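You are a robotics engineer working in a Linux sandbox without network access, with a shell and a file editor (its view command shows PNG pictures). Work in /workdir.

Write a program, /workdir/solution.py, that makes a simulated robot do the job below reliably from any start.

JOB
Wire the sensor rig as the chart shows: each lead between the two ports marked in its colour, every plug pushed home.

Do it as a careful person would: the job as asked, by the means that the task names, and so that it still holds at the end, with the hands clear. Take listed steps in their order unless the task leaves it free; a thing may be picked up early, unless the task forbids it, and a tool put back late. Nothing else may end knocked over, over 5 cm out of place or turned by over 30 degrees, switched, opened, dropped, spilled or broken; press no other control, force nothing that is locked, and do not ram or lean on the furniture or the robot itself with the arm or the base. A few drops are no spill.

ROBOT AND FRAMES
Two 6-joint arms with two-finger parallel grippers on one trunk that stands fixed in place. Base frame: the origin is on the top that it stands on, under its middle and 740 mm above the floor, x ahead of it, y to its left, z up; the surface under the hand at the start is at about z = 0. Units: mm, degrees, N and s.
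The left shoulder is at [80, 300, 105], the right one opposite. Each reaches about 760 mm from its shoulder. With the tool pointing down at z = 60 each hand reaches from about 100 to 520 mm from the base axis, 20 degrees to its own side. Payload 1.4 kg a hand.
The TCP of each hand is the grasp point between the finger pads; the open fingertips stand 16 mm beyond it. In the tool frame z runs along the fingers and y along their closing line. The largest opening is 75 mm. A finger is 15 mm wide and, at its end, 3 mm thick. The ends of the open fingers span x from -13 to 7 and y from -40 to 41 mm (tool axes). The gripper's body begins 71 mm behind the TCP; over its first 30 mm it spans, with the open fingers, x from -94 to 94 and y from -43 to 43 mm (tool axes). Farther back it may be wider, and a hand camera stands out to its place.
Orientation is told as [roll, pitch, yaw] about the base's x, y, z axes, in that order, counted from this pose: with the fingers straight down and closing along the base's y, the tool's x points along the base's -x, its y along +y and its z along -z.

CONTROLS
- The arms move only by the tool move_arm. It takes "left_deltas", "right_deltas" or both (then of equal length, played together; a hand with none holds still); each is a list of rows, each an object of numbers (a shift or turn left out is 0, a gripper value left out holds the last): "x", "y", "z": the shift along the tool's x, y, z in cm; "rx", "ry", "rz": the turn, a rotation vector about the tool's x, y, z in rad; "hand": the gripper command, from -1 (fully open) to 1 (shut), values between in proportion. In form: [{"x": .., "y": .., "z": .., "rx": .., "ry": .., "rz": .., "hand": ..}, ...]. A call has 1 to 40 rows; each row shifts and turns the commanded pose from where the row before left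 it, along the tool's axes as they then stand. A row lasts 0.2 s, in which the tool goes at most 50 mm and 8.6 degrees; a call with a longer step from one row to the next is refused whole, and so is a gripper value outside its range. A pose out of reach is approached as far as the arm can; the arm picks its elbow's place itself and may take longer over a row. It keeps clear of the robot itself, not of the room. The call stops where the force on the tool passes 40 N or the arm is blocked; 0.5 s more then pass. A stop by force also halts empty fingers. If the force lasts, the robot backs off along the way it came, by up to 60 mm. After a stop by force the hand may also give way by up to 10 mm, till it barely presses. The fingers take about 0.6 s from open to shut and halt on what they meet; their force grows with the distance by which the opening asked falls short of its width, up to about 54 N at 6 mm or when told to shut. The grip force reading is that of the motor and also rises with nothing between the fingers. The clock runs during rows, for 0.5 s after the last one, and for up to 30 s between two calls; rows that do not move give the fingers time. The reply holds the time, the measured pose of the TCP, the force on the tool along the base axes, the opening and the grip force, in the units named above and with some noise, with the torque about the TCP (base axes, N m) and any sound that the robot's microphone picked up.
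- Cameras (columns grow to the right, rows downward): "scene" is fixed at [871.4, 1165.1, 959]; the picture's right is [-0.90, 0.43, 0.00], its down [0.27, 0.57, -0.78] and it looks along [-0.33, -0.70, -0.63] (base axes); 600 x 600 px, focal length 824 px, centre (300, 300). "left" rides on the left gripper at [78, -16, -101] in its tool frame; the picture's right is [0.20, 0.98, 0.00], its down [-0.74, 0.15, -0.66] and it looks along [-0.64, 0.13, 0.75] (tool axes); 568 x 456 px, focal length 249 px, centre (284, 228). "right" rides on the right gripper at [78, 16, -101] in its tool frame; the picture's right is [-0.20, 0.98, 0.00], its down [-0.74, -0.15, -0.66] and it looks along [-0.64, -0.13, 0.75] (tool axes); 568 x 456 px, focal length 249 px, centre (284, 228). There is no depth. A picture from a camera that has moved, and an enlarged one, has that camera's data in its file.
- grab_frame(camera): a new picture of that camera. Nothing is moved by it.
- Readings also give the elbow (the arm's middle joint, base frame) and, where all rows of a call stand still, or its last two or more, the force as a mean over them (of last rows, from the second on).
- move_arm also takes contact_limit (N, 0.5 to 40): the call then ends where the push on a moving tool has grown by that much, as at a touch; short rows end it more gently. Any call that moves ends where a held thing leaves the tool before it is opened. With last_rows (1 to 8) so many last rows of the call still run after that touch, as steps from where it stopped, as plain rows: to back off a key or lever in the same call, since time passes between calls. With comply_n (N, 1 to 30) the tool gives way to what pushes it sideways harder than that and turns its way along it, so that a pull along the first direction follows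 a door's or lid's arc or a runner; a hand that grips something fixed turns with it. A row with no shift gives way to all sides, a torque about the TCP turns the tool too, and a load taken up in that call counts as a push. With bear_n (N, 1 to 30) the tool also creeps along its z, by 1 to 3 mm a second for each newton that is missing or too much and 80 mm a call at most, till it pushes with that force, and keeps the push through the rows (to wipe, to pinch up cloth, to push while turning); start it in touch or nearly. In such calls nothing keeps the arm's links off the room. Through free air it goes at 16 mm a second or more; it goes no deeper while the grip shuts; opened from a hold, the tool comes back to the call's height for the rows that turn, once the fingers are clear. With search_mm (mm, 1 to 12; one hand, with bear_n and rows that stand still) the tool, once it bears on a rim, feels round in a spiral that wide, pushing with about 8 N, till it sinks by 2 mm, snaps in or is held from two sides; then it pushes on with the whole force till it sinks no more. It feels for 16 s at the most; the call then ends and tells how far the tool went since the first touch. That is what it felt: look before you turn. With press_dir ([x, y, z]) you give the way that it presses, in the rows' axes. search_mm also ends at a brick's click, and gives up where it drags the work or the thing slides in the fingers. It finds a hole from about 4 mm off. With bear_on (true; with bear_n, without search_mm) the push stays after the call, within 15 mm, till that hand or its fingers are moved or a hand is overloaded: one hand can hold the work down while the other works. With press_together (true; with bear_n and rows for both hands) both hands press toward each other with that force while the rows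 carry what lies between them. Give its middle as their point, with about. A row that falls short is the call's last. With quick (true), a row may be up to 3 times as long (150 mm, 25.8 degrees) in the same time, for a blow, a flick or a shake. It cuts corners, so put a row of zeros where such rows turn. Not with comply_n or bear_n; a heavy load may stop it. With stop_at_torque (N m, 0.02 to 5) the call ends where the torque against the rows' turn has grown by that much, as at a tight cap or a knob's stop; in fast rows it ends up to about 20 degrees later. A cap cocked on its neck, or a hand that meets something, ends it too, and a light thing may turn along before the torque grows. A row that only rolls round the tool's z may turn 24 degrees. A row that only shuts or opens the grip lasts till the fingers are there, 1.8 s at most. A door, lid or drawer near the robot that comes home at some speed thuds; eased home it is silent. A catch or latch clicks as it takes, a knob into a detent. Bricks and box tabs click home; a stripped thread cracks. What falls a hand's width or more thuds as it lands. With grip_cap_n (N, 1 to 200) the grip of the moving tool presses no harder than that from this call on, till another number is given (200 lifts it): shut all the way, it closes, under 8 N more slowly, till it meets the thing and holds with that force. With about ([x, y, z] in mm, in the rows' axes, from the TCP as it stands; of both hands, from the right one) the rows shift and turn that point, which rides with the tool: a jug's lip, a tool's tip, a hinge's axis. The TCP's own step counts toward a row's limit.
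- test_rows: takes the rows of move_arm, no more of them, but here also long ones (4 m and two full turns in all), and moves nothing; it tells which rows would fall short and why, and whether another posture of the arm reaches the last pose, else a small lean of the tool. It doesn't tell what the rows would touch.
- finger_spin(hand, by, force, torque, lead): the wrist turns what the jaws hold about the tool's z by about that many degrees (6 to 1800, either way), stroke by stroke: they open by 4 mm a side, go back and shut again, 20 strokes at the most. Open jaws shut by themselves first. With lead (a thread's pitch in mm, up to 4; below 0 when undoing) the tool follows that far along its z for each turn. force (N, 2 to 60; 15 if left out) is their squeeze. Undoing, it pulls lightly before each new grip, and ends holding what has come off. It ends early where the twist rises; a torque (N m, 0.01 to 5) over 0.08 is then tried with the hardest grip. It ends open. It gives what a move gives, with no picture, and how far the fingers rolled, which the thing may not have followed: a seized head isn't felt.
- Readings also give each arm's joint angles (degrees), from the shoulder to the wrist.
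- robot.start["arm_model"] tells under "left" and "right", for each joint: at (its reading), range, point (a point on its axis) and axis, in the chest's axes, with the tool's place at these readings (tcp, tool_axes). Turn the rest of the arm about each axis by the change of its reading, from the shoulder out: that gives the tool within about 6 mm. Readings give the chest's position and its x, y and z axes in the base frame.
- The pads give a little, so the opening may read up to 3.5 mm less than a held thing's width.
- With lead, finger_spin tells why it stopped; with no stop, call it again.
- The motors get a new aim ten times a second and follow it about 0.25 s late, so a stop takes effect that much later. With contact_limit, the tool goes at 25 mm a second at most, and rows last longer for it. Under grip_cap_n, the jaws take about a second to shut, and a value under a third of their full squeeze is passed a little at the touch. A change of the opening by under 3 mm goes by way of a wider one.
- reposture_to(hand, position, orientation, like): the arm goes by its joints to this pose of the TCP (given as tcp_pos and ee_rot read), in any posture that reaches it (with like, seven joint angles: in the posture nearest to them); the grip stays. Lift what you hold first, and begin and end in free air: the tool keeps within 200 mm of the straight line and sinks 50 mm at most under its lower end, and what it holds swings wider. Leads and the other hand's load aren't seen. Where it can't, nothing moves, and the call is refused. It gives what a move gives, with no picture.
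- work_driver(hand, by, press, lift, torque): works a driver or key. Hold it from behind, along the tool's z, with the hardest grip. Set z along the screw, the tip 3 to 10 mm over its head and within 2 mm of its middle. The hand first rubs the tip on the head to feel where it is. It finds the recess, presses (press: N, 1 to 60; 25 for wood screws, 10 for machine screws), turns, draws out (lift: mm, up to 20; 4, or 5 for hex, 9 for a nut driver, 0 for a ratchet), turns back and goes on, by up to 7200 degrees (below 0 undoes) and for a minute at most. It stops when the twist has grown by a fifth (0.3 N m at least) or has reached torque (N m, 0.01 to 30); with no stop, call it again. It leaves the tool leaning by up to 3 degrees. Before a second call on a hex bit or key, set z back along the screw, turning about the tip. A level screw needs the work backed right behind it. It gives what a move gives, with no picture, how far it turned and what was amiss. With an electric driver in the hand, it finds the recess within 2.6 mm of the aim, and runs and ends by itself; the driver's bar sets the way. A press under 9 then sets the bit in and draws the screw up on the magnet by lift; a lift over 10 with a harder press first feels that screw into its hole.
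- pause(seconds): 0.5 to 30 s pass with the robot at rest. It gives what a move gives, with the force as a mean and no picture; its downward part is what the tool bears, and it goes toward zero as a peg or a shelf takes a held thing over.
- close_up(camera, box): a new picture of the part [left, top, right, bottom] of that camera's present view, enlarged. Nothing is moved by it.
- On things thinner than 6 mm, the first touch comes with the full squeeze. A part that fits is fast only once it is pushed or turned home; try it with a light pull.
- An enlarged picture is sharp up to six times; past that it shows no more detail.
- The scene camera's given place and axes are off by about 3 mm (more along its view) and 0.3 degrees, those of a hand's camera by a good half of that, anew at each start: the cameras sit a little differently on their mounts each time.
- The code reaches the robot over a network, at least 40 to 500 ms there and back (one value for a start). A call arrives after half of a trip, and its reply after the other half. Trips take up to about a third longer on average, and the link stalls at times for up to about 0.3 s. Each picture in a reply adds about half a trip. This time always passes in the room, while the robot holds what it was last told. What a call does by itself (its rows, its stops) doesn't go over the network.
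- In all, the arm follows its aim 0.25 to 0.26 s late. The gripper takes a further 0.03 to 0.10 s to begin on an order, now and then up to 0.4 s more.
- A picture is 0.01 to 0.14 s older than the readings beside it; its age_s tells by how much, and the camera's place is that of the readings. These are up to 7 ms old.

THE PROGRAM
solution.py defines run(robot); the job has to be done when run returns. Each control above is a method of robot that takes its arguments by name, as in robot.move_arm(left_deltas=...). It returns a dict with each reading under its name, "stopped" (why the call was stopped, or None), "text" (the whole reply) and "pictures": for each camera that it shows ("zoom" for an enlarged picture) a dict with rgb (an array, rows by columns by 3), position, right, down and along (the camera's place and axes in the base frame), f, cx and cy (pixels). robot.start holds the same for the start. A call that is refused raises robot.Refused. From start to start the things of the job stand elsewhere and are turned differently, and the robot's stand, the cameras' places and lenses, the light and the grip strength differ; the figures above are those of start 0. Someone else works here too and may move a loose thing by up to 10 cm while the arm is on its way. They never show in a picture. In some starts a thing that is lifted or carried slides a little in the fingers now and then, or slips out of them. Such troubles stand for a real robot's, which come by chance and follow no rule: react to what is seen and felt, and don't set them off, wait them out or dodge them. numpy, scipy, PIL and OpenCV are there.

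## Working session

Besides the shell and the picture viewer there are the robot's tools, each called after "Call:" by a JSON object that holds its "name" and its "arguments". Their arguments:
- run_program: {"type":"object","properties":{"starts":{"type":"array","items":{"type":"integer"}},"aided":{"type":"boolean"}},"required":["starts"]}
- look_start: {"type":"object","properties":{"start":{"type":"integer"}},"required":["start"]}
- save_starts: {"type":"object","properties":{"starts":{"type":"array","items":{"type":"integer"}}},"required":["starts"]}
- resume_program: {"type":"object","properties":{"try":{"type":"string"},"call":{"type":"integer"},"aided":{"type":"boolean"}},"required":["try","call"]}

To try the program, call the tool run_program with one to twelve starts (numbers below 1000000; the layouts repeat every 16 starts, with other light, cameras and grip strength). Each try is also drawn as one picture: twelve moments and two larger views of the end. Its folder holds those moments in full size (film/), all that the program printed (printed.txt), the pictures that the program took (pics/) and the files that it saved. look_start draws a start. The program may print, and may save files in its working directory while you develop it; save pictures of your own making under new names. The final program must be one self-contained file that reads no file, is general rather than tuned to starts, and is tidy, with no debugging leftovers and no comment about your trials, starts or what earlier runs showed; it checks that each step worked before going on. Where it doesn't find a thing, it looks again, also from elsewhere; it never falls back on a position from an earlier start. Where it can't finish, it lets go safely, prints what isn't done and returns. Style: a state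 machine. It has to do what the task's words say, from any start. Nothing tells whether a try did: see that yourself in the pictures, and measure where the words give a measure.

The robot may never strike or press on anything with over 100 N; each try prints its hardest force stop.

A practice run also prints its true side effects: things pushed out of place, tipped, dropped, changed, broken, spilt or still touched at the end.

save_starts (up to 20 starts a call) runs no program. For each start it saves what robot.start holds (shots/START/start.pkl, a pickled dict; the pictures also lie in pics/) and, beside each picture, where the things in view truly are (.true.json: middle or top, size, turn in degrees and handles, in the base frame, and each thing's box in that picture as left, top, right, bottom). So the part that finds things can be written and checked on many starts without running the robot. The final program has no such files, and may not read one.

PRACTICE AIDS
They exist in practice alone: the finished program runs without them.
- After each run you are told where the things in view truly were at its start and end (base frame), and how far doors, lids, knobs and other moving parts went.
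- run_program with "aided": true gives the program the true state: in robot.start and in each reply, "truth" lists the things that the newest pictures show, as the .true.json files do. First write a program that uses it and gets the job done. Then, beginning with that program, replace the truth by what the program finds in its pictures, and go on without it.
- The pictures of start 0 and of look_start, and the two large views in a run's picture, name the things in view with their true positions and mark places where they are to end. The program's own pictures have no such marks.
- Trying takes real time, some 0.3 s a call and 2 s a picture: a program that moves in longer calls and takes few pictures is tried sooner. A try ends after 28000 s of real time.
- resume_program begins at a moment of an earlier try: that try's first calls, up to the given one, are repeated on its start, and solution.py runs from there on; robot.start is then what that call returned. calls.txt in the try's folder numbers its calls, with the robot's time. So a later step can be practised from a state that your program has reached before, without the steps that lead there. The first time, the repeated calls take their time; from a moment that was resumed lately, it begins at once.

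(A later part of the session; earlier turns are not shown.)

```bash
cd /workdir && cat src/5_plan.py && cat dev/dbg.py && cat mk.sh && cat cfg.json
```

```text
# ------------------------------------------------------------------- planning

Grasp = namedtuple("Grasp", "pose above opening cost usable")
Stroke = namedtuple("Stroke", "site outside poses tip push")

CABLE_REACH = 310.0
GRASP_TILT, GRASP_SLIDE = 5.0, -12.0
# A plug's lean from upright while it is turned in a corner and the tool keeps its tilt.
LEANS = np.array([56.0, 43.0, 30.0, 30.0, 30.0, 30.0])
# The share that is made by then of the tool's own turn, and of the plug's way into the grip.
TILT_SHARES = np.array([0.0, 0.0, 0.0, 0.35, 0.7, 1.0])
SINK_SHARES = np.array([0.0, 0.1, 0.2, 0.45, 0.75, 1.0])
# A plug turns in the grip about this point of its own; it is to end at this angle and depth.
PIVOT, LAST_ANGLE, LAST_DEPTH = np.array([-12.0, 0.0, 0.0]), 8.0, 12.0
MOTOR_RADIUS = 58.0
# Corners that a plug can be turned in, as (x, y, z, azimuth into the wall): under the blocks'
# tall walls, and under the plate's low edge, which the fingers can pass over.
WALLS = [(-153, -78, 8, 0), (153, -78, 8, 180), (-153, -66, 8, 0), (153, -66, 8, 180),
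         (-149, 72, 8, 0), (149, 72, 8, 180), (-108, -33, 8, -90), (0, -33, 8, -90), (108, -33, 8, -90),
         (-175, -74, 0, 0), (175, -74, 0, 180), (-175, -10, 0, 0), (175, -10, 0, 180)]


def hand_spheres(opening):
    """The hand, its camera and the wrist as spheres (x, y, z, radius) in the tool's frame."""
    finger = np.array([(-11.5, 14.5, 1.5), (-3, 14.5, 1.5), (5.5, 14.5, 1.5), (4.5, 6, 3), (-5, 6, 3),
                       (-19, 6, 3), (3, -5, 5), (-13, -5, 5), (-31, -4, 4), (1, -20, 8), (-22, -20, 8),
                       (-50, -19, 6), (-2, -42, 12), (-36, -42, 12), (-69, -36, 8), (-88, -52, 10)])
    spheres = [(x, side * (opening / 2 + r), z, r) for side in (-1, 1) for x, z, r in finger]
    spheres += [(x, y, -78, 22) for x in (-72, -44, -16) for y in (-22, 22)]
    return np.array(spheres + [(*LENS, 21), (40, -10, -112, 10), (-44, 0, -120, 35), (-44, 0, -166, 62)])


class Room:
    """What stands round the arm, and the plans that keep clear of it."""

    def __init__(self, arm):
        self.arm = arm
        self.chart = None
        self.standing = {}

    def columns(self):
        """Round things as (foot, radius, height, lean): the robot's own parts, and plugs in ports."""
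        foot, base = self.arm.foot(), self.arm.base()
        post, other_foot = base[:3, 3], apply(base, self.arm.chain.points[0] * [1, -1, 0])
        own = [(foot, 72.0, 120.0, 0.0), (foot, 48.0, 170.0, 0.0), (other_foot, 85.0, 900.0, 0.0),
               (post, 54.0, 75.0, 0.0), (post + 19 * base[:3, 0], 30.0, 900.0, -0.315 * base[:3, 0])]
        return own + [(PORTS[port], PORT_KINDS[port].width / 2, TOP + BODY + SLEEVE + 4, 0.0)
                      for port in self.standing]

    def distance(self, points, blocks=BLOCKS):
        distances = [points[..., 2]] + [box_distance(points, block) for block in blocks]
        for foot, radius, height, lean in self.columns():
            aside = np.linalg.norm((points - foot - lean * points[..., 2:])[..., :2], axis=-1) - radius
            over = points[..., 2] - height
            distances.append(np.where(over > 0, np.hypot(np.maximum(aside, 0), over), aside))
        if self.chart is None:
            distances.append(190.0 - points[..., 1])
        else:
            sheet = np.array([[*-CHART_HALF, -120], [*CHART_HALF, 4]])
            distances.append(box_distance(apply(invert(self.chart), points), sheet))
        return np.min(distances, 0)

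    def clearance(self, T, opening, blocks=BLOCKS):
        """The gap between the hand, at each of these poses, and everything else."""
        spheres = hand_spheres(opening)
        centres = np.einsum("...ij,mj->...mi", T[..., :3, :3], spheres[:, :3]) + T[..., None, :3, 3]
        return np.minimum((self.distance(centres, blocks) - spheres[:, 3]).min(-1),
                          self.distance(self.arm.wrist_motors(T)).min(-1) - MOTOR_RADIUS)

    def slack(self, T):
        return self.arm.chain.slack(self.arm.joints(T))

    def route(self, T, height, tether=None):
        """Joint angles up to `height`, across and down to the pose; drawn in where room or lead is short."""
        arm, ways, ends = self.arm, [], np.array([self.arm.tool(self.arm.goal), T])
        if tether is not None:
            spans = (ends[:, :3, 3] - tether) * [1, 1, 0]
            excess = np.maximum(np.linalg.norm(spans, axis=-1, keepdims=True) - CABLE_REACH + 40, 0)
            ends = shifted(ends, -excess * heading(azimuth(spans)))
        for cost, (reach, drift) in enumerate(((1000, 0), (420, 0), (340, 0), (1000, 70), (1000, 140), (300, 140))):
            up, over = (arm.raised(shifted(end, -drift * heading(azimuth(end[:3, 3]))), height, reach)
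                        for end in ends)
            way = arm.straight(arm.goal, arm.tool(up)) + arm.swing(up, over, height) + arm.straight(over, T)
            lack = np.maximum(12 - self.clearance(arm.tool(np.array(way)), arm.opening), 0)
            ways.append((np.sum(lack ** 2) / 10 + cost, way))
            if not lack.any():
                break
        return min(ways, key=lambda way: way[0])[1]

    def inward(self, place):
        return azimuth(self.arm.foot() - place)

    def viewpoint(self, target, distance=230.0, slew=0.0, tilt=None, lowest=125.0):
        """A pose from which the hand camera sees the target, clear of the fingers."""
        slews, tilts, distances = np.array(list(product(
            range(-90, 91, 15), range(-70, 31, 5), range(150, 460, 20))), float).T
        R = tool_axes(self.inward(target) + slews, tilts)
        sight = R @ unit([-0.32, 0.065, 1.0])
        poses = frame(R, target - distances[:, None] * sight - R @ LENS)
        slant = np.degrees(np.arccos(-sight[:, 2])) / 4 if tilt is None else abs(tilts - tilt)
        costs = slant + abs(distances - distance) / 8 + abs(slews - slew) / 3
        usable = np.nonzero((self.slack(poses) > 3) & (poses[:, 2, 3] > lowest))[0]
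        usable = usable[np.argsort(costs[usable])][:400]
        clear = usable[self.clearance(poses[usable], FULL_OPENING) > 15]
        return poses[clear[0]] if len(clear) else None

    def grasp(self, plug, kind, refused=(), beside=np.zeros((0, 3)), like=None):
        """The best way to take a lying plug; it is `usable` if the plug can be turned from it."""
        flips, skews, tilts, rolls, slides = np.array(list(product(
            (0, 180), (0, 12, -12, 24, -24, 36, -36), range(-45, 26, 5),
            (0, 10, -10, 20, -20), (0, -3, 5, 10, 17))), float).T
        axis = plug[:3, 0]
        level = euler("ZY", azimuth(axis), -np.degrees(np.arcsin(axis[2])))
        width = kind.thickness if abs(plug[:3, 1] @ level[:, 2]) > 0.85 else kind.width
        R = level @ euler("X", rolls) @ tool_axes(flips + skews, tilts)
        poses = placed(R, PINCH, plug[:3, 3] + (GRASP_SLIDE + slides[:, None]) * axis)
        underside = (kind.thickness + kind.width - width) / 2
        depth = (level[:, 2] @ R) @ (FINGERTIP - PINCH).T
        sink = np.maximum(depth.min(1) + underside + 2.0, -6) * np.cos(np.radians(rolls)) ** 2
        poses = shifted(poses, -sink[:, None] * level[:, 2])
        lift = unit(UP - R[:, :, 1] * R[:, 2:, 1])
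        aboves = shifted(poses, 35 * lift)
        usable = (flips == 0) & (tilts >= -5) & (slides < 10)
        costs = (0.4 * abs(tilts - GRASP_TILT) + 0.9 * abs(skews) + 0.8 * abs(rolls) + 1.5 * abs(slides)
                 + 30 * ~usable + 10 * (flips > 0))
        for pose in refused:
            costs += 25 * (np.sum(R * pose[:3, :3], (1, 2)) > 2.9)
            costs += 15 * (np.linalg.norm(poses[:, :3, 3] - pose[:3, 3], axis=-1) < 8)
        if like is not None:
            costs += 12 * (np.sum(R * like[:3, :3], (1, 2)) < 2.8)
        reachable = np.nonzero((self.slack(poses) > 2.5) & (self.slack(aboves) > 0))[0]
        choice = None
        for chunk in np.array_split(reachable[np.argsort(costs[reachable])], len(reachable) // 200 + 1):
            if not len(chunk) or choice is not None and choice.cost < costs[chunk[0]]:
                break
            for gap in (8.0, 4.5):
                room = np.min([self.clearance(shifted(poses[chunk], up * lift[chunk]), width + 2 * gap)
                               for up in (8.5, 20, 35)], 0)
                x, y, _ = np.moveaxis((beside - poses[chunk, None, :3, 3]) @ R[chunk], -1, 0)
                swept = np.sum((abs(x + 3) < 12) & (abs(y) < width / 2 + gap + 3), -1)
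                total = (costs[chunk] + 2 * (8 - gap) + 5 * np.maximum(5 - room, 0) + 1000 * (room < 0.5)
                         + np.minimum(1.5 * swept, 60))
                i = chunk[np.argmin(total)]
                if total.min() < (1000 if choice is None else choice.cost):
                    choice = Grasp(poses[i], aboves[i], width + 2 * gap, total.min(), bool(usable[i]))
        return choice

    def stroke(self, held, kind, tether, refused):
        """An arc round the held plug's tip, in the corner under a wall, that swings the plug upright."""
        angle, pivot = plug_angle(held), apply(held, PIVOT)
        low = angle < 52
        sites, skews, steeper, last_tilts, run_ups = np.array(list(product(
            [i for i, wall in enumerate(WALLS) if low == (wall[2] == 0)],
            (0, 10, -10, 20, -20), (0, 8, -6), (9, 3, -3, -10), (65, 30)))).T
        nooks, intos = np.array(WALLS, float)[sites, :3], np.array(WALLS, float)[sites, 3]
        tilts = np.clip(LEANS[0] - steeper - angle, -44, np.minimum(last_tilts, -5))
        leans = np.minimum(LEANS[:, None], angle + tilts)
        leans[0] = angle + tilts
        leans += TILT_SHARES[:, None] * (LAST_ANGLE + last_tilts - leans[-1])
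        tilts = tilts + TILT_SHARES[:, None] * (last_tilts - tilts)
        sinks = SINK_SHARES * max(pivot[2] - PIVOT[0] - LAST_DEPTH, 1.5)
        tips = pivot + (tip_of(kind)[0] - PIVOT[0] - sinks[:, None, None]) * euler("Y", leans - tilts)[..., 2]
        places = nooks + (kind.rim[on_edge(held)] / 2 - 1) * (
            abs(np.sin(np.radians(leans)))[..., None] * UP - np.cos(np.radians(leans))[..., None] * heading(intos))
        places[0] += (-1.0 if low else 5.0) * UP - 9 * heading(intos)
        R = tool_axes(intos + skews, tilts)
        poses = frame(R, places - np.einsum("...ij,...j", R, tips))
        outside = shifted(poses[0], run_ups[:, None] * (0.45 * UP - heading(intos + skews)))
        room = np.minimum(self.clearance(np.array([outside, poses[0]]), self.arm.opening).min(0),
                          self.clearance(poses[[2, -1]], self.arm.opening, BLOCKS[:-1] * low).min(0))
        slack = np.minimum(self.slack(poses).min(0), self.slack(outside))
        costs = (np.linalg.norm(places[0] - self.arm.tool()[:3, 3], axis=-1) / 12 + 0.6 * abs(skews)
                 + 0.8 * abs(steeper) - last_tilts + 3 * np.maximum(7 - room, 0) + (0.05 if low else -0.25) * run_ups
                 + 6 * np.sum(sites[:, None] == refused, -1) + 30 * (intos == -90) + 6 * (nooks[:, 1] > 0)
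                 + 3 * np.maximum(12 - slack, 0) + 1000 * ((room < 0) | (slack < 2)))
        if tether is not None:
            costs += np.maximum(np.linalg.norm(outside[:, :3, 3] - tether, axis=-1) - CABLE_REACH, 0)
        i = np.argmin(costs)
        if costs[i] > 900:
            return None
        return Stroke(sites[i], outside[i], poses[:, i], apply(held, tip_of(kind)), heading(intos[i]))

    def seating(self, held, kind, port, refused=()):
        """The tool's pose that puts the held plug home in the port with the least twist, or None."""
        spins = np.arange(0, 360, 180.0 if kind is USB else 7.5)
        poses = np.array([seated(port, spin) for spin in spins]) @ invert(held)
        room = self.clearance(shifted(poses, 4 * UP), self.arm.opening + 10)
        slack = np.minimum(self.slack(poses), self.slack(shifted(poses, (kind.tip + 15) * UP)))
        facings = azimuth(poses[:, :3, 0])
        twists = wrap(facings - azimuth(self.arm.tool(self.arm.goal)[:3, 0]))
        costs = (abs(twists) / 8 + 2 * np.maximum(10 - room, 0) + np.maximum(10 - slack, 0)
                 + 3 * np.sum(abs(wrap(facings[:, None] - refused)) < 35, -1) + 1000 * ((slack < 1) | (room < -2)))
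        return poses[np.argmin(costs)] if costs.min() < 1000 else None

    def lay_down(self, held, kind, tether, refused, free_table):
        """A pose that lays the held plug on free table, where it can be taken well."""
        here, angle = self.arm.tool() @ held, plug_angle(held)
        level = np.clip(np.sign(angle) * 90 - angle, -45, 25)
        xs, ys, slews, tilts = np.array(list(product(range(-380, 381, 20), range(-260, 121, 20), range(-100, 101, 20),
                                                     np.unique([level, min(level, -5), level / 2]))), float).T
        places = np.stack([xs, ys, np.full_like(xs, kind.thickness / 2 + 3)], -1)
        facings = self.inward(places) + slews
        poses = placed(tool_axes(facings + 180 * (angle < 0), tilts), held[:3, 3], places)
        lowest = poses[:, 2:3, :3] @ np.vstack([FINGERTIP, *(apply(held, part) for part in PARTS[kind])]).T
        poses = shifted(poses, (1 - lowest.min(-1) - poses[:, 2:3, 3]) * UP)
        retakes = [placed(tool_axes(facings + slip, 0.0), PINCH, places) for slip in (-12, 12)]
        ways = places - here[:3, 3]
        costs = (np.linalg.norm(ways, axis=1) / 10 + abs(wrap(facings - azimuth(here[:3, 0]))) / 5
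                 + abs(wrap(facings - azimuth(ways))) / 10 + abs(slews) / 8 + abs(tilts - level) / 2
                 + np.maximum(45 - free_table(places + 8 * heading(facings)), 0))
        for place in refused:
            costs += 30 * (np.linalg.norm(places - place, axis=1) < 50)
        if tether is not None:
            spans = np.linalg.norm(places - tether, axis=1)
            costs += (np.maximum(spans - CABLE_REACH + 20, 0) + np.maximum(260 - spans, 0) / 4
                      + abs(wrap(facings - azimuth(places - tether))) / 3)
        good = (self.slack(poses) > 3) & (self.slack(retakes[0]) > 3) & (self.slack(retakes[1]) > 3)
        good &= (box_distance(places, PLATE) > 40) & (self.distance(places + 60 * UP) > 55)
        for i in np.nonzero(good)[0][np.argsort(costs[good])][:300]:
            if min(self.clearance(shifted(T[i], 12 * UP), 30.0) for T in (poses, *retakes)) > 6:
                return poses[i]
        return None



# ======================= development wrapper (never part of the final file)
import pickle, os, time, traceback, json
np.set_printoptions(precision=1, suppress=True, linewidth=200)
CFG = json.load(open('/workdir/dev/cfg.json'))
START = os.path.basename(os.getcwd()).split('start')[-1]
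CFG.update(CFG.get('by', {}).get(START, {}))
class Proxy:
    def __init__(s, robot, n=0):
        s._r, s.n, s.t, s.truth, s.Refused = robot, n, 0, None, robot.Refused
        s.start = robot.start
    def __getattr__(s, name):
        def f(**kw):
            s.n += 1
            r = getattr(s._r, name)(**kw); s.t = r.get('time_s', s.t)
            if r.get('truth'): s.truth = r['truth']
            if r.get('heard'): log('  heard', r['heard'])
            if r.get('stopped'): log('  STOPPED', r['stopped'].split('; the commanded')[0].replace('stopped in ', '').replace(' (left hand)', ''))
            for k in r:
                if 'out of reach' in k: log('  SHORT', k, r[k])
            return r
        return f
LOG = open('log.txt', 'w'); PX = None; JOB = None; NV = [0]; MOVES = []
def log(*a):
    LOG.write(f'[{PX.n:4d} {PX.t:6.1f}] ' + ' '.join(f'{x:.2f}' if isinstance(x, float) else str(x) for x in a) + '\n'); LOG.flush()
def pp(T): return f'{T[:3,3]} az {azimuth(T[:3,0]):.0f} el {np.degrees(np.arcsin(T[2,0])):.0f} roll {np.degrees(np.arcsin(T[2,1])):.0f}'
def truth_near(T):
    if not PX.truth: return ''
    c = apply(T, [(JOB.kind.tip - 10) / 2, 0, 0]); B = JOB.arm.base()
    things = PX.truth['things'] if isinstance(PX.truth, dict) else PX.truth
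    ts = [t for t in things if t['name'] == JOB.colour + ' plug' and 'centre' in t]
    if not ts: return 'T none'
    t = min(ts, key=lambda t: np.linalg.norm(apply(B, t['centre']) - c))
    return f"T dz {c[2] - t['centre'][2]:.1f} dxy {(c - apply(B, t['centre']))[:2].round()} tilt {np.degrees(np.arccos(-T[2, 0])):.1f}/{t.get('tilt')}"
def wrapf(owner, name, after):
    f = owner[name] if isinstance(owner, dict) else getattr(owner, name)
    def g(*a, **k):
        t = time.process_time(); r = f(*a, **k); after(r, time.process_time() - t, *a, **k); return r
    if isinstance(owner, dict): owner[name] = g
    else: setattr(owner, name, g)
def save_view(v, dt, eyes, cam, *a):
    v.n = PX.n; os.makedirs('v', exist_ok=True); A = eyes.arm
    if cam != 'scene' and JOB.held is not None: log('    drift', A.tool()[:3, 3] - A.tool(A.chain.inverse(A.read))[:3, 3])
    pickle.dump(dict(png=cv2.imencode('.png', v.rgb, [cv2.IMWRITE_PNG_COMPRESSION, 1])[1], pose=v.pose, focal=v.focal, centre=v.centre, cam=cam, tool=A.tool(), q=A.q, opening=A.opening,
                     colour=JOB.colour, port=JOB.port, held=JOB.held, standing=dict(JOB.room.standing), chart=JOB.room.chart, base=A.base(), truth=PX.truth), open(f'v/{PX.n:04d}.pkl', 'wb'))
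wrapf(Eyes, 'look', save_view); wrapf(Eyes, 'look_at', save_view)
G = globals()
wrapf(G, 'fit_loose_plug', lambda r, dt, v, m, k, *a: log(f'  loose v{v.n} q {r.quality:.2f}', pp(r.pose), f'({dt:.1f}s)', truth_near(r.pose)))
FITS = []
wrapf(G, 'fit_held_plug', lambda r, dt, v, m, k, *a: FITS.append((r, dt, v, k, a[1])))
def log_fits(*_, **__):
    for n, (r, dt, v, k, e) in enumerate(sorted(FITS, key=lambda f: -f[0].score - 3.5 * (f is FITS[0]))):
        log(f'  {"alt" if n else "held"} v{v.n} q {r.quality:.2f} phi {plug_angle(e):.0f}>{plug_angle(r.pose):.1f} c', r.pose[:3, 3], 'tip', apply(r.pose, tip_of(k)), 'o', JOB.arm.opening, f'({dt:.1f}s) sc {r.score:.0f}', truth_near(JOB.arm.tool() @ r.pose))
    FITS.clear()
wrapf(Job, 'see_held', log_fits)
wrapf(G, 'fit_standing_plug', lambda r, dt, v, m, p: log(f'  stands v{v.n} port {p} q {r.quality:.2f}', r.pose[:3, 3] - seated(p)[:3, 3]))
wrapf(G, 'thick_spots', lambda r, dt, v, m, k: log(f'  spots v{v.n}', [p[:2].round().astype(int).tolist() for p in r][:8]))
wrapf(G, 'find_ports', lambda r, dt, v, reach: log(f'  ports {len(r)} reach {reach} miss', np.round(max([np.linalg.norm(v.on_level(u, TOP) - PORTS[p]) for p, u in r.items()] or [0]), 1), f'({dt:.1f}s)'))
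wrapf(G, 'read_chart', lambda r, dt, v, g: log('  chart', r, pp(g)))
wrapf(G, 'port_sightings', lambda r, dt, v, p, reach: (JOB.held is not None or reach == 2) and log('  port', [(np.round(a - PORTS[p], 1)[:2].tolist(), round(b, 2)) for a, b in r]))
wrapf(Arm, 'learn', lambda r, dt, a, v, px: log('  learn', a.errors.round(2).tolist(), f'({dt:.1f}s)'))
wrapf(Room, 'grasp', lambda r, dt, *a: log('  grasp', r and (pp(r.pose), r.opening, round(r.cost), r.usable).__repr__(), f'({dt:.1f}s)'))
wrapf(Room, 'stroke', lambda r, dt, *a: log('  stroke', r and ((*WALLS[r.site][:2], WALLS[r.site][3]), round(np.degrees(np.arcsin(r.poses[-1][2, 0]))), round(np.linalg.norm(r.tip - PINCH)), pp(r.poses[0])).__repr__(), f'({dt:.1f}s)'))
wrapf(Room, 'lay_down', lambda r, dt, *a: log('  laydown', None if r is None else pp(r), f'({dt:.1f}s)'))
def after_follow(r, dt, A, path, step=ROW_STEP, rest=0, lean=0.0, opening=None):
    T, W = A.tool(), A.tool(path[-1]); MOVES.append((PX.n, np.array(path), A.trim.copy(), np.array(lean), A.q.copy(), r, rest))
    extra = '' if JOB.held is None else f"tip {apply(T @ JOB.held, tip_of(JOB.kind))}"
    log('    move', pp(W), 'err', T[:3, 3] - W[:3, 3], f'{separation(T, W)[1]:.1f}deg', 'LEAN' if np.any(lean) else '', 'o', A.opening, extra)
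wrapf(Arm, 'follow', after_follow)
SHOTS = []
def stroke_shot(r, dt, A, path, step=ROW_STEP, rest=0, lean=0.0, opening=None):
    if not (CFG.get('shots') and np.any(lean) and JOB.tether is not None and len(SHOTS) < CFG['shots']): return
    q = A.q; ims = []
    for cam, rad in (('left', 42), ('scene', 130)):
        v = JOB.eyes.look_at(cam, apply(A.tool(), (2, 0, 16)), rad); im = np.clip(255 * (v.rgb / 255.) ** 0.6, 0, 255).astype(np.uint8)
        ims.append(cv2.resize(im, (240, 192 if cam == 'left' else 240), interpolation=cv2.INTER_AREA))
    A.q = q; im = np.vstack(ims); cv2.putText(im, f'{PX.n} o{A.opening}', (4, 14), 0, 0.5, (255, 255, 0), 1); SHOTS.append(im)
    cv2.imwrite('shots.png', np.hstack(SHOTS)[..., ::-1])
wrapf(Arm, 'follow', stroke_shot)
for nm in ('seek', 'press'): wrapf(Arm, nm, lambda r, dt, A, *a, nm=nm: log('    ' + nm, a, r, 'tip', apply(A.tool() @ JOB.held, tip_of(JOB.kind)) - PORTS[JOB.port]))
wrapf(Arm, 'grip', lambda r, dt, A, o, cap=None: log('    grip', o, cap, '->', A.opening))
_back_off = Job.back_off
def _step(self, state):
    try: return state()
    except (Blocked, ValueError) as e:
        if not isinstance(e, Blocked): log('VALUEERROR', traceback.format_exc())
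        self.blockings += 1
        return self.back_off if self.blockings < MOST_BLOCKINGS else self.give_up
Job.step = _step
def heights():
    if not PX.truth: return ''
    things = PX.truth['things'] if isinstance(PX.truth, dict) else PX.truth; out = {}
    for t in things:
        if t['name'].endswith(' plug') and 'centre' in t:
            c = apply(JOB.arm.base(), t['centre']); p = int(np.argmin(np.linalg.norm((PORTS - c)[:, :2], axis=1)))
            if np.linalg.norm((PORTS[p] - c)[:2]) < 25: out[p] = f"{p}:{t['centre'][2]:.0f}/{t['tilt']}"
    return ' '.join(out[p] for p in sorted(out))
def snapshot(job, name):
    d = lambda o, skip: {k: v for k, v in o.__dict__.items() if k not in skip and not callable(v)}
    os.makedirs('st', exist_ok=True)
    pickle.dump(dict(state=name, job=d(job, ('robot', 'arm', 'eyes', 'room', 'sounds')), arm=d(job.arm, ('robot', 'sounds', 'chain')), eyes=d(job.eyes, ('robot', 'arm', 'first')), room=d(job.room, ('arm',))), open(f'st/{PX.n:04d}.pkl', 'wb'))
def run(robot):
    global PX, JOB
    cv2.setNumThreads(1)
    PX = Proxy(robot); res = None
    if 'arm_model' not in robot.start or CFG.get('resume'):
        res = CFG['resume']; PX.start = pickle.load(open(f'/workdir/{res[0]}/start.pkl', 'rb')); PX.n = res[1]
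    pickle.dump(dict(PX.start), open('start.pkl', 'wb'))
    JOB = job = Job(PX); state = job.prepare
    if res:
        k = max(int(f[:4]) for f in os.listdir(f'/workdir/{res[0]}/st') if int(f[:4]) <= res[1])
        S = pickle.load(open(f'/workdir/{res[0]}/st/{k:04d}.pkl', 'rb'))
        for key, o in dict(job=job, arm=job.arm, eyes=job.eyes, room=job.room).items(): o.__dict__.update(S[key])
        if k != res[1]: job.arm.note(robot.start); job.arm.aim, job.arm.goal = job.arm.read, job.arm.q
        state = getattr(job, CFG.get('state') or S['state'])
    G.update(CFG.get('set', {}))
    log(os.getcwd())
    if CFG.get('exp'):
        try: exec(open('/workdir/dev/' + CFG['exp']).read(), dict(G, job=job, arm=job.arm, robot=PX, PX=PX))
        except Exception: print(traceback.format_exc()[-900:])
        return
    t0 = time.time(); seq = []; n0 = len(job.room.standing); tt = None
    try:
        while state is not None:
            name = state.__name__; snapshot(job, name); tt = PX.t if tt is None or tt == 0 else tt
            log('STATE', name, job.colour, job.port); seq.append(name if name != 'choose' else '|')
            if name == 'choose' and CFG.get('only'): job.wiring = {c: job.wiring[c] for c in CFG['only']}
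            if name == 'search' and job.tether is not None and job.colour in CFG.get('hoist', []): CFG['hoist'].remove(job.colour); state = job.hoist; continue
            if name == 'choose' and CFG.get('survey') and job.room.standing and len(job.room.standing) % CFG['survey'] == 0:
                try:
                    for sl in (-60, 0, 60):
                        job.arm.grip(75.) if sl == -60 else None
                        if job.visit((0, -10, 70), distance=380, slew=sl, tilt=-25, lowest=215): log('  survey', sl, PX.n + 1, pp(job.arm.tool())); job.eyes.look('left')
                except Blocked: log('survey blocked')
            if name == 'choose' and CFG.get('film', True) and job.room.standing:
                v = job.eyes.look_at('scene', np.array([0, -30., 0]), 300); cv2.imwrite(f'film_{PX.n:04d}.jpg', v.rgb[..., ::-1])
            if name in ('retake', 'finish'):
                v = job.eyes.look_at('scene', np.array([0, 0., 40]), 220); log('  heights', heights())
            if name == CFG.get('exp_at'):
                exec(open('/workdir/dev/' + CFG['exp_file']).read(), dict(G, job=job, arm=job.arm, robot=PX, PX=PX)); state = None; break
            if name == CFG.get('stop') or len(job.room.standing) - n0 >= CFG.get('plugs', 99) and name == 'choose' and job.open_ports() or PX.t - tt > CFG.get('time', 1e9): break
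            state = job.step(state)
    except Exception:
        log(traceback.format_exc()); print(traceback.format_exc()[-700:])
    try:
        if state is not None and job.held is None and CFG.get('inspect', True): log('STATE last_inspect x x'); job.inspect()
    except Exception: log(traceback.format_exc())
    pickle.dump(MOVES, open('moves.pkl', 'wb'))
    print(f'plugs {len(job.room.standing)} popped {job.popped()} rounds {sum(job.rounds.values())} sim {PX.t:.0f}s real {time.time() - t0:.0f}s cpu {time.process_time():.0f}s')
#!/bin/bash
# mk.sh '<json cfg>'  : development build ;  mk.sh final : the final file
cd /workdir
if [ "$1" = final ]; then cat src/[0-9]*.py > solution.py; else echo "${1:-{\}}" > dev/cfg.json; cat src/[0-9]*.py dev/dbg.py > solution.py; fi
python3 -m py_compile solution.py && echo builtcat: cfg.json: No such file or directory
```

```bash
cd /workdir && cat src/1_base.py src/3_plug.py
```

```text
"""Wire the sensor rig as its chart shows.

The left arm does the work; the right one is parked out of its way.  The arm first
finds the rig and calibrates itself on the rig's ports.  It then takes each plug
from the table, turns it upright in a light grip against a side wall of the rig,
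lines it up over its port and pushes until it snaps home.

Lengths are in mm, angles in degrees, forces in N.  Unless said otherwise, places
are in the rig's frame: origin on the table under the rig's middle, x along the
rows of ports, y toward the data logger, z up.
"""
from collections import Counter, namedtuple
from functools import cached_property
from itertools import product

import cv2
import numpy as np
from scipy.optimize import least_squares
from scipy.spatial.transform import Rotation

# ------------------------------------------------------------------ the parts

# A kind of plug: the body's width and thickness, the length of the metal tip,
# and the size of the white rim round the port that takes it.
Kind = namedtuple("Kind", "width thickness tip rim")
USB = Kind(17.0, 10.0, 9.0, (6.5, 14.0))
SYNC = Kind(11.0, 11.0, 14.0, (5.4, 5.4))
POWER = Kind(12.0, 12.0, 10.0, (7.4, 7.4))
JACK = Kind(14.0, 14.0, 30.0, (8.3, 8.3))
BODY = 30.0
SLEEVE = 10.0

TOP = 40.0
PORTS = np.array([(x, 45.0, TOP) for x in (-120, -72, -24, 24, 72, 120)]
                 + [(x, -49.0, TOP) for x in (-132, -84, -24, 24, 84, 132)])
PORT_KINDS = [USB, SYNC, POWER, USB, JACK, SYNC, USB, SYNC, POWER, JACK, USB, SYNC]

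# The rig's blocks as (lowest corner, highest corner).
LOGGER = np.array([(-149, 25, 0), (149, 89, TOP)])
CAMERA_A = np.array([(-153, -91, 0), (-63, -33, TOP)])
AMPLIFIER = np.array([(-45, -91, 0), (45, -33, TOP)])
CAMERA_B = np.array([(63, -91, 0), (153, -33, TOP)])
PLATE = np.array([(-175, -100, 0), (175, 100, 8.0)])
BLOCKS = (LOGGER, CAMERA_A, AMPLIFIER, CAMERA_B, PLATE)

# The chart is a view of the rig from above, drawn on a sheet that leans back.
CHART_PORTS = PORTS * [1.2, 1.2, 0.0]
CHART_LEAN = 60.0
CHART_HALF = np.array([212.0, 156.0])
CHART_GUESS = np.array([0.0, 260.0, 0.0, 0.0, 0.0])

# Each paint as (hue, tolerance of the hue, least saturation).
PAINTS = {"red": (5, 11, 0.60), "orange": (23, 6.5, 0.70), "yellow": (47, 7, 0.66),
          "green": (122, 30, 0.38), "blue": (223, 18, 0.42), "purple": (273, 22, 0.36),
          "teal": (182, 18, 0.40)}
LEAD_COLOURS = ("red", "orange", "yellow", "green", "blue", "purple")
BARE = 1
LABELS = {colour: BARE + 1 + i for i, colour in enumerate(LEAD_COLOURS)}
# In a map of a paint, the value of pixels that tell nothing either way.
UNSURE = 0.5
WOOD = np.array([1.0, 0.82, 0.545])

UP = np.array([0.0, 0.0, 1.0])


# ------------------------------------------------------------------- geometry

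def unit(v):
    v = np.asarray(v, float)
    return v / np.linalg.norm(v, axis=-1, keepdims=True)


def wrap(angle):
    return (angle + 180.0) % 360.0 - 180.0


def azimuth(v):
    return np.degrees(np.arctan2(v[..., 1], v[..., 0]))


def heading(angle):
    a = np.radians(angle)
    return np.stack([np.cos(a), np.sin(a), np.zeros_like(a)], -1)


def euler(order, *angles):
    angles = np.stack(np.broadcast_arrays(*angles), -1).astype(float)
    turns = Rotation.from_euler(order, angles.reshape(-1, len(order)), degrees=True)
    return turns.as_matrix().reshape(angles.shape[:-1] + (3, 3))


def turn_vector(R):
    return Rotation.from_matrix(R).as_rotvec()


def frame(R=np.eye(3), p=(0.0, 0.0, 0.0)):
    """The 4 x 4 pose (or a stack of them) with these axes and this origin."""
    R, p = np.asarray(R, float), np.asarray(p, float)
    T = np.zeros(np.broadcast_shapes(R.shape[:-2], p.shape[:-1]) + (4, 4))
    T[..., :3, :3], T[..., :3, 3], T[..., 3, 3] = R, p, 1.0
    return T


def nudge(x):
    """The pose for a shift x[:3] and a rotation vector x[3:]."""
    return frame(Rotation.from_rotvec(x[3:6], degrees=True).as_matrix(), x[:3])


def shifted(T, by):
    return frame(T[..., :3, :3], T[..., :3, 3] + by)


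def placed(R, point, target):
    """The pose with axes R that brings its own `point` to `target`."""
    return frame(R, target - R @ np.asarray(point, float))


def apply(T, points):
    return np.asarray(points, float) @ T[:3, :3].T + T[:3, 3]


def invert(T):
    return np.linalg.inv(T)


def between(A, B, shares):
    """Poses on the straight way from A to B."""
    spin = turn_vector(A[:3, :3].T @ B[:3, :3])
    R = A[:3, :3] @ Rotation.from_rotvec(np.outer(shares, spin)).as_matrix()
    return frame(R, A[:3, 3] + np.outer(shares, B[:3, 3] - A[:3, 3]))


def separation(A, B):
    """The distance and the angle between two poses."""
    cosine = (np.sum(A[:3, :3] * B[:3, :3]) - 1) / 2
    return np.linalg.norm(A[:3, 3] - B[:3, 3]), np.degrees(np.arccos(np.clip(cosine, -1, 1)))


def tool_axes(facing, tilt, roll=0.0):
    """Fingers down, the camera's side toward the azimuth `facing` and lifted by `tilt`."""
    return euler("ZXY", facing, roll, -np.asarray(tilt, float)) @ np.diag([1.0, -1.0, -1.0])


def box_distance(points, box):
    beyond = np.maximum(box[0] - points, points - box[1])
    return np.linalg.norm(np.maximum(beyond, 0), axis=-1) + np.minimum(beyond.max(-1), 0)


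def corners(box):
    return np.array(list(product(*box.T)))


# ---------------------------------------------------------- plugs in pictures
# A plug's pose has its origin in the body's middle, x toward the tip, y across the width.

Fit = namedtuple("Fit", "pose quality score", defaults=[0.0])

# The place between the pads where a plug is taken, in the tool's frame.
PINCH = np.array([-4.0, 0.0, 11.0])
FINGERTIP = np.array([(-13.0, 0.0, 16.0), (7.0, 0.0, 16.0)])
# Points on a plug's axis before and behind its body: only the cable's end shows the paint.
BEYOND_ENDS = np.array([[(end * x, 0.0, 0.0) for x in range(18, 29, 2)] for end in (1, -1)])


def plug_parts(kind):
    """Points whose convex hulls are the body, the cable's sleeve and the metal tip."""
    def ring(x, radius):
        return heading(np.arange(0, 360, 15.0))[:, [2, 0, 1]] * radius + [x, 0, 0]

    ends, metal = (BODY / 2, BODY / 2 + kind.tip), np.array(kind.rim) / 2 - 1
    if kind is USB:
        ball = unit([v for v in product((0, 1, 2), repeat=3) if max(v) == 2])
        corner = np.array([BODY, kind.width, kind.thickness]) / 2 - 1.9 + 1.7 * ball
        body = np.vstack([corner * signs for signs in product((-1, 1), repeat=3)])
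        tip = np.array(list(product(ends, (-metal[1], metal[1]), (-metal[0], metal[0]))))
    else:
        body = np.vstack([ring(end * (BODY / 2 - 0.1 - inset), kind.width / 2 - 0.75 + inset)
                          for end in (-1, 1) for inset in (0, 0.6)])
        tip = np.vstack([ring(x, metal[0]) for x in ends])
    return body, np.vstack([ring(-BODY / 2, 3.6), ring(-BODY / 2 - SLEEVE, 2.3)]), tip


PARTS = {kind: plug_parts(kind) for kind in (USB, SYNC, POWER, JACK)}


def tip_of(kind):
    return np.array([BODY / 2 + kind.tip, 0.0, 0.0])


def seated(port, spin=0.0):
    """The pose of a plug that is home in its port."""
    return frame(euler("ZY", spin, 90.0), PORTS[port] + UP * BODY / 2)


def plug_angle(held):
    """How far a held plug points from the fingers' direction toward the camera's side."""
    return float(np.degrees(np.arctan2(held[0, 0], held[2, 0])))


def on_edge(held):
    """Whether a held plug is gripped across its thickness."""
    return bool(abs(held[1, 1]) < 0.7)


def overhang(held):
    """How far a held plug's body stands out beyond the fingertips."""
    return BODY / 2 - apply(invert(held), FINGERTIP)[:, 0].max()


def outline(view, pose, kind):
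    """Points of the plug's model on the paint's outline, and the outward directions in the picture."""
    hulls = []
    for part in PARTS[kind]:
        pixels = view.project(apply(pose, part)).astype(np.float32)
        order = cv2.convexHull(pixels, returnPoints=False)[:, 0]
        hulls.append((part[np.r_[order, order[0]]], pixels[np.r_[order, order[0]]]))
    if apply(invert(pose), view.pose[:3, 3])[0] < BODY / 2:
        hulls.pop()
    scale, points, normals = view.scale(pose[:3, 3]), [], []
    for loop, pixels in hulls[:2]:
        sides = np.diff(pixels, axis=0)
        walked = np.r_[0, np.cumsum(np.linalg.norm(sides, axis=1) + 1e-6)]
        marks = np.arange(0, walked[-1], 1.3 * scale)
        side = np.searchsorted(walked, marks, "right") - 1
        share = ((marks - walked[side]) / np.diff(walked)[side])[:, None]
        free = np.array([all(cv2.pointPolygonTest(other, place, True) < -0.8 * scale
                             for _, other in hulls if other is not pixels)
                         for place in (pixels[side] + share * sides[side]).tolist()])
        points.append((loop[side] + share * (loop[side + 1] - loop[side]))[free])
        normals.append(unit(sides[side][:, ::-1] * [1, -1] + 1e-9)[free])
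    return np.vstack(points), np.vstack(normals)


def edge_offsets(view, mask, pixels, normals, reach):
    """How far along each normal the paint ends, in pixels; NaN where it doesn't within reach."""
    reach, band = int(np.ceil(reach)), 4
    steps = np.arange(-reach - band, reach + band + 1)
    lines = pixels[:, None] + steps[None, :, None] * normals[:, None]
    total = np.cumsum(at_pixels(mask, lines), 1)
    drop = (2 * total[:, band:-band] - total[:, :-2 * band] - total[:, 2 * band:]) / band
    edge = np.argmax(drop - 0.2 * abs(steps[band:-band]) / reach, 1)
    change = np.sum(np.diff(at_pixels(view.shades, lines), axis=1) ** 2, -1)
    middles = steps[:-1] + 0.5
    offsets = steps[band + edge] + 0.5
    for _ in range(2):
        weights = change * np.exp(-0.5 * ((middles - offsets[:, None]) / 1.5) ** 2) + 1e-9
        offsets = weights @ middles / weights.sum(1)
    return np.where(drop[np.arange(len(edge)), edge] > 0.6, offsets, np.nan)


def fit_outline(view, mask, kind, expected, spread, start=(0, 0, 0, 0, 0, 0)):
    """Fit the plug's outline to the paint, with its pose within about `spread` of `expected`."""
    x, quality = np.array(start, float), 0.0
    for reach in (4.0, 2.5, 1.2, 0.7):
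        pose = expected @ nudge(x)
        if not view.shows(pose[:3, 3]) or view.local(pose[:3, 3])[2] < 60:
            return Fit(pose, 0.0)
        points, normals = outline(view, pose, kind)
        scale, pixels = view.scale(pose[:3, 3]), view.project(apply(pose, points))
        offsets = edge_offsets(view, mask, pixels, normals, max(reach * scale, 2))
        found = np.isfinite(offsets)
        if found.sum() < 12:
            return Fit(pose, 0.0)
        hidden = ~found & (at_pixels(mask, pixels) == UNSURE)
        levels, noise = (np.sum(pixels * normals, 1) + offsets)[found], max(0.14 * reach * scale, 0.7)

        def misses(y):
            off = np.sum(view.project(apply(expected @ nudge(y), points[found])) * normals[found], 1) - levels
            return np.r_[np.sign(off) * np.sqrt(np.log1p((off / noise) ** 2)), 2.5 * y / spread]

        result = least_squares(misses, x, x_scale=[1, 1, 1, 4, 3, 3], max_nfev=8, ftol=1e-3)
        x, quality = result.x, np.sum(abs(result.fun[:-6]) < 1.4) / (len(points) - 0.6 * hidden.sum())
    pose = expected @ nudge(x)
    ahead, behind = at_pixels(mask, view.project(apply(pose, BEYOND_ENDS))).mean(1)
    return Fit(pose, quality * (1.0 if behind > ahead + 0.1 else 0.5))


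def hull_mask(view, points, grow=0):
    """The pixels that the convex hull of these points covers."""
    mask = np.zeros(view.rgb.shape[:2], np.uint8)
    ahead = points[view.local(points)[:, 2] > 20]
    if len(ahead) > 2:
        hull = cv2.convexHull(np.clip(view.project(ahead), -2e4, 2e4).astype(np.int32))
        cv2.fillConvexPoly(mask, hull, 1)
        if grow >= 1:
            cv2.polylines(mask, [hull], True, 1, 2 * int(grow))
    return mask > 0


def support(points):
    """The height of the table or the rig under these points."""
    heights = np.zeros(np.shape(points)[:-1])
    for low, high in BLOCKS:
        over = np.all((points[..., :2] > low[:2]) & (points[..., :2] < high[:2]), -1)
        heights = np.maximum(heights, over * high[2])
    return heights


def resting_places(view, pixel, lift):
    """Where a thing seen at this pixel may be, if its middle is `lift` above what it lies on."""
    low = view.on_level(pixel, min(support(view.on_level(pixel, lift)), PLATE[1, 2]) + lift)
    on_top = view.on_level(pixel, TOP + lift)
    sight = np.linspace(on_top, low, 12)
    if support(on_top) < TOP:
        return [low]
    return [on_top] if np.any(sight[:, 2] < support(sight)) else [low, on_top]


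def lowered(view, pose, kind):
    """The pose moved along the line of sight to the nearest place where the plug rests on something."""
    shares = np.arange(-0.3, 0.12, 0.002)
    shifts = shares[:, None] * (pose[:3, 3] - view.pose[:3, 3])
    points = apply(pose, np.vstack([part[::3] for part in PARTS[kind]])) + shifts[:, None]
    sunk = np.max([-points[..., 2]] + [-1.5 - box_distance(points, block) for block in BLOCKS[:-1]]
                  + [-box_distance(points, PLATE)], 0).max(-1) > 0
    landings = np.nonzero(sunk[1:] & ~sunk[:-1])[0]
    return shifted(pose, shifts[landings[np.argmin(abs(shares[landings]))]]) if len(landings) else pose


def thick_spots(view, mask, kind):
    """Places where the paint is as thick as a plug's body, the most plug-like first."""
    mask = cv2.morphologyEx((mask > UNSURE).astype(np.uint8), cv2.MORPH_CLOSE, np.ones((2, 2), np.uint8))
    depth = cv2.GaussianBlur(cv2.distanceTransform(mask, cv2.DIST_L2, 5), (0, 0), 1.0)
    spots = []
    for pixel, radius in peaks(depth, 1.4, 3):
        place = resting_places(view, pixel, kind.thickness / 2)[0]
        radius = (radius + 0.2) / view.scale(place)
        if 2.9 < radius < 1.1 * kind.width and all(np.linalg.norm(place - p) > 22 for _, p in spots):
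            spots.append((abs(np.log(radius / (0.45 * kind.width))), place))
    return [place for _, place in sorted(spots, key=lambda spot: spot[0])]


def lying_poses(view, mask, kind, near):
    """The best poses for a plug that lies flat near this place, one for each way round."""
    image, grid = view.flat(frame(p=near), (48, 48), 1.0, mask.astype(np.float32))
    x, y = np.meshgrid(*[np.arange(-30.0, 31.0)] * 2)
    ranked = []
    for facing in np.arange(0, 360, 10.0):
        along, across = np.moveaxis(np.stack([x, y], -1) @ euler("Z", facing)[:2, :2], -1, 0)
        outside = np.maximum(abs(along) - BODY / 2, abs(across) - kind.width / 2)
        sleeve = (abs(along + BODY / 2 + SLEEVE / 2) <= SLEEVE / 2 + 2) & (abs(across) < 3.5)
        pattern = np.where(sleeve | (outside < 0), 1.0, -0.7 * ((outside > 1.5) & (outside < 8)))
        scores = cv2.matchTemplate(image, pattern.astype(np.float32), cv2.TM_CCORR)
        _, score, _, (column, row) = cv2.minMaxLoc(scores)
        ranked.append((score, facing, grid[row + 30, column + 30]))
    ranked.sort(key=lambda entry: -entry[0])
    reverse = next(entry for entry in ranked if abs(wrap(entry[1] - ranked[0][1])) > 120)
    return [frame(euler("Z", facing), middle) for _, facing, place in (ranked[0], reverse)
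            for middle in resting_places(view, view.project(place), kind.thickness / 2)]


def best(*fits):
    return max(fits, key=lambda fit: fit.quality)


def fit_loose_plug(view, mask, kind, near, known=None):
    """The pose of a loose plug near this place: lying flat, or else on its edge, leaning or as `known`."""
    flat, rolls = lying_poses(view, mask, kind, near), 1.0 if kind is USB else 0.01
    spread = np.array([30, 30, 1.2, 5 * rolls, 3, 30])
    fit = best(*(fit_outline(view, mask, kind, pose, spread) for pose in flat))
    if kind is USB and fit.quality < 0.85:
        edge = frame(euler("X", 90.0), UP * (kind.width - kind.thickness) / 2)
        fit = best(fit, *(fit_outline(view, mask, kind, pose @ edge, spread[[0, 2, 1, 3, 5, 4]]) for pose in flat))
    if fit.quality < 0.75:
        spread = np.array([30, 30, 20, 80 * rolls, 40, 30])
        leans = [(0, 35), (0, -35)] + [(45, 0), (-45, 0)] * (kind is USB)
        other = best(*(fit_outline(view, mask, kind, pose, spread, [0, 0, 0, roll, pitch, 0])
                       for pose in flat for roll, pitch in leans))
        if known is not None:
            other = best(other, *(fit_outline(view, mask, kind, known, spread / 2, [0, *shift, 0, 0, 0])
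                                  for shift in ((0, 0), (5, 0), (-5, 0), (0, 5), (0, -5))))
        if other.quality > fit.quality + 0.1:
            return Fit(lowered(view, other.pose, kind), other.quality)
    return fit


def fit_standing_plug(view, mask, port):
    """The pose of a plug that stands in this port, home or not."""
    spread = np.array([15, 1, 1, 0.01, 2, 2])
    return best(*(fit_outline(view, mask, PORT_KINDS[port], seated(port), spread, [-lift, 0, 0, 0, 0, 0])
                  for lift in (0, 6)))


def clutter(view, plug, kind):
    """Points of cables and of other plugs close beside this plug."""
    mask = view.labels > BARE
    for part in (*PARTS[kind], BEYOND_ENDS[1] - [8, 0, 0]):
        mask &= ~hull_mask(view, apply(plug, part), (1.5 + 3 * (len(part) < 8)) * view.scale(plug[:3, 3]))
    image, grid = view.flat(frame(p=plug[:3, 3]), (44, 44), 2.0, mask.astype(np.float32))
    return grid[image > 0.5]


def contrast(view, direction, blur):
    """How sharply the picture changes along this direction, from 0 to 1."""
    shades = cv2.GaussianBlur(np.log(view.shades + 10), (0, 0), blur)
    slope = sum(cv2.Sobel(shades, cv2.CV_32F, *order) * part / 8 for order, part in zip(((1, 0), (0, 1)), direction))
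    step = 2.5 * blur * np.linalg.norm(slope, axis=-1)
    return step / (step + 0.3)


def plug_edges(kind, narrow):
    """Edges of a plug that is seen from its broad or its `narrow` side, as rows of points.

    Each end of a part gives its near and its far rim; then come the parts' flanks.
    """
    order = slice(None, None, -1 if narrow else 1)
    body = np.array([kind.width, kind.thickness])[order] / 2 - 0.4
    metal = np.array(kind.rim[::-1])[order] / 2 - 1
    end, tip, flat = BODY / 2 - 0.4, BODY / 2 + kind.tip, kind is USB

    def rims(x, half, across, flat):
        across = np.array(across)
        rise = half[1] * (1.0 if flat else np.sqrt(1 - across ** 2))
        return [np.stack(np.broadcast_arrays(x, half[0] * across, side * rise), -1) for side in (1, -1)]

    def flanks(xs, halves, rise):
        return [np.linspace(*np.c_[xs, np.multiply(side, halves), [side * rise * flat] * 2], 6) for side in (-1, 1)]

    middle, sides = np.linspace(-0.6, 0.7, 6), np.outer((-1, 1), np.array([0.55, 0.65, 0.75]) + 0.17 * flat).ravel()
    ends = (rims(tip - 0.2, metal * (1.0 if flat else 0.5), middle, flat) + rims(end, body, sides, flat)
            + rims(-end, body, (-0.7, -0.6, 0.6, 0.68, 0.76, 0.84), flat) + rims(-end, body, middle, flat)
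            + rims(-BODY / 2 - SLEEVE, (2.4, 2.4), middle, False))
    return np.array(ends + flanks((tip - 2, tip - 0.5 * kind.tip), [metal[0]] * 2, metal[1])
                    + flanks((13, 8), [body[0] + 0.3] * 2, body[1] - 1.3) + flanks((-19, -24), (3.1, 2.4), 0)
                    + [np.linspace((-12, 0, body[1]), (10, 0, body[1]), 6)])


def fit_held_plug(view, colour, kind, tool, expected, spread):
    """The held plug's pose in the tool's frame, from the edges of its parts.

    It may differ from the expected pose by about `spread`: in its angle, and with its tip across
    the line of sight, along it and toward a finger.  The quality is how much of it shows the paint;
    what another lead hides counts by half.
    """
    mask, narrow = paint_map(view.rgb, colour, 10), on_edge(expected)
    shown = np.maximum(mask, UNSURE * (view.labels > BARE))
    roll = frame(euler("X", 90.0 * narrow))
    expected, camera = expected @ invert(roll), apply(invert(tool), view.pose[:3, 3])
    edges = plug_edges(kind, narrow) * [1, 1, np.sign(apply(invert(expected), camera)[2])]
    middle, ahead = view.project(apply(tool @ expected, [(0, 0, 0), (5, 0, 0)]))
    along, scale = unit(ahead - middle), view.scale(apply(tool, PINCH))
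    nose = np.array([BODY / 2, 0, 0])
    sight = unit(apply(expected, nose) - camera)
    moves = np.array([unit(np.cross([0, 1, 0], sight)), sight, [0, 1, 0]])

    def poses_of(x):
        return placed(euler("Y", x[:, 0]) @ expected[:3, :3], nose, apply(expected, nose) + x[:, 1:] @ moves)

    def judge(x, blur):
        poses = poses_of(x)
        world = tool @ poses
        pixels = view.project(np.einsum("nij,kmj->knmi", world[:, :3, :3], edges, optimize=True) + world[:, None, :3, 3])
        before = np.sum((camera - poses[:, :3, 3]) * poses[:, :3, 0], -1)[:, None, None]
        tip, front, rear = (np.where(shows, pixels[far], pixels[far - 1]) for shows, far in (
            (before > tip_of(kind)[0], 1), (before > BODY / 2, 3), (before < -BODY / 2, 5)))
        ends, sides = contrast(view, along, blur), contrast(view, along[::-1] * [1, -1], blur)
        soft, step = cv2.GaussianBlur(mask, (0, 0), blur), 2 * blur * along
        terms = [(10, ends, tip), (10, ends, front), (8, ends, rear), (8, ends, pixels[6]), (10, ends, pixels[8]),
                 (8, soft, front - step), (-8, soft, front + step), (4, soft, rear + step), (-4, soft, rear - step),
                 (6, soft, pixels[16])] + [(5, sides, flank) for flank in pixels[10:16]]
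        strays = np.c_[x[:, 0], ((poses - expected) @ [*tip_of(kind), 1])[:, :3] @ moves.T] / spread
        return (sum(weight * at_pixels(image, places).mean(-1) for weight, image, places in terms)
                - 0.5 * np.sum(strays ** 2, -1)), at_pixels(shown, pixels[16]).mean(-1)

    random = np.random.default_rng(0)
    x = random.normal(size=(8000, 4)) * (1.2 * spread + np.array([0, 1, 1, 0]) * spread[0] * kind.tip / 90)
    for blur, kept in ((1.0, 150), (0.6, 80), (0.35, 40), (0.22, 25), (0.16, 15)):
        scores, paint = judge(x, max(blur * scale, 0.8))
        top = np.argsort(-scores)[:kept]
        fit = Fit(poses_of(x[top[:10]].mean(0, keepdims=True))[0] @ roll, paint[top[0]], scores[top[0]])
        x = x[random.choice(top, 2500)] + random.normal(size=(2500, 4)) * blur * [3, 0.6, 2.5, 0.5]
    return fit
```

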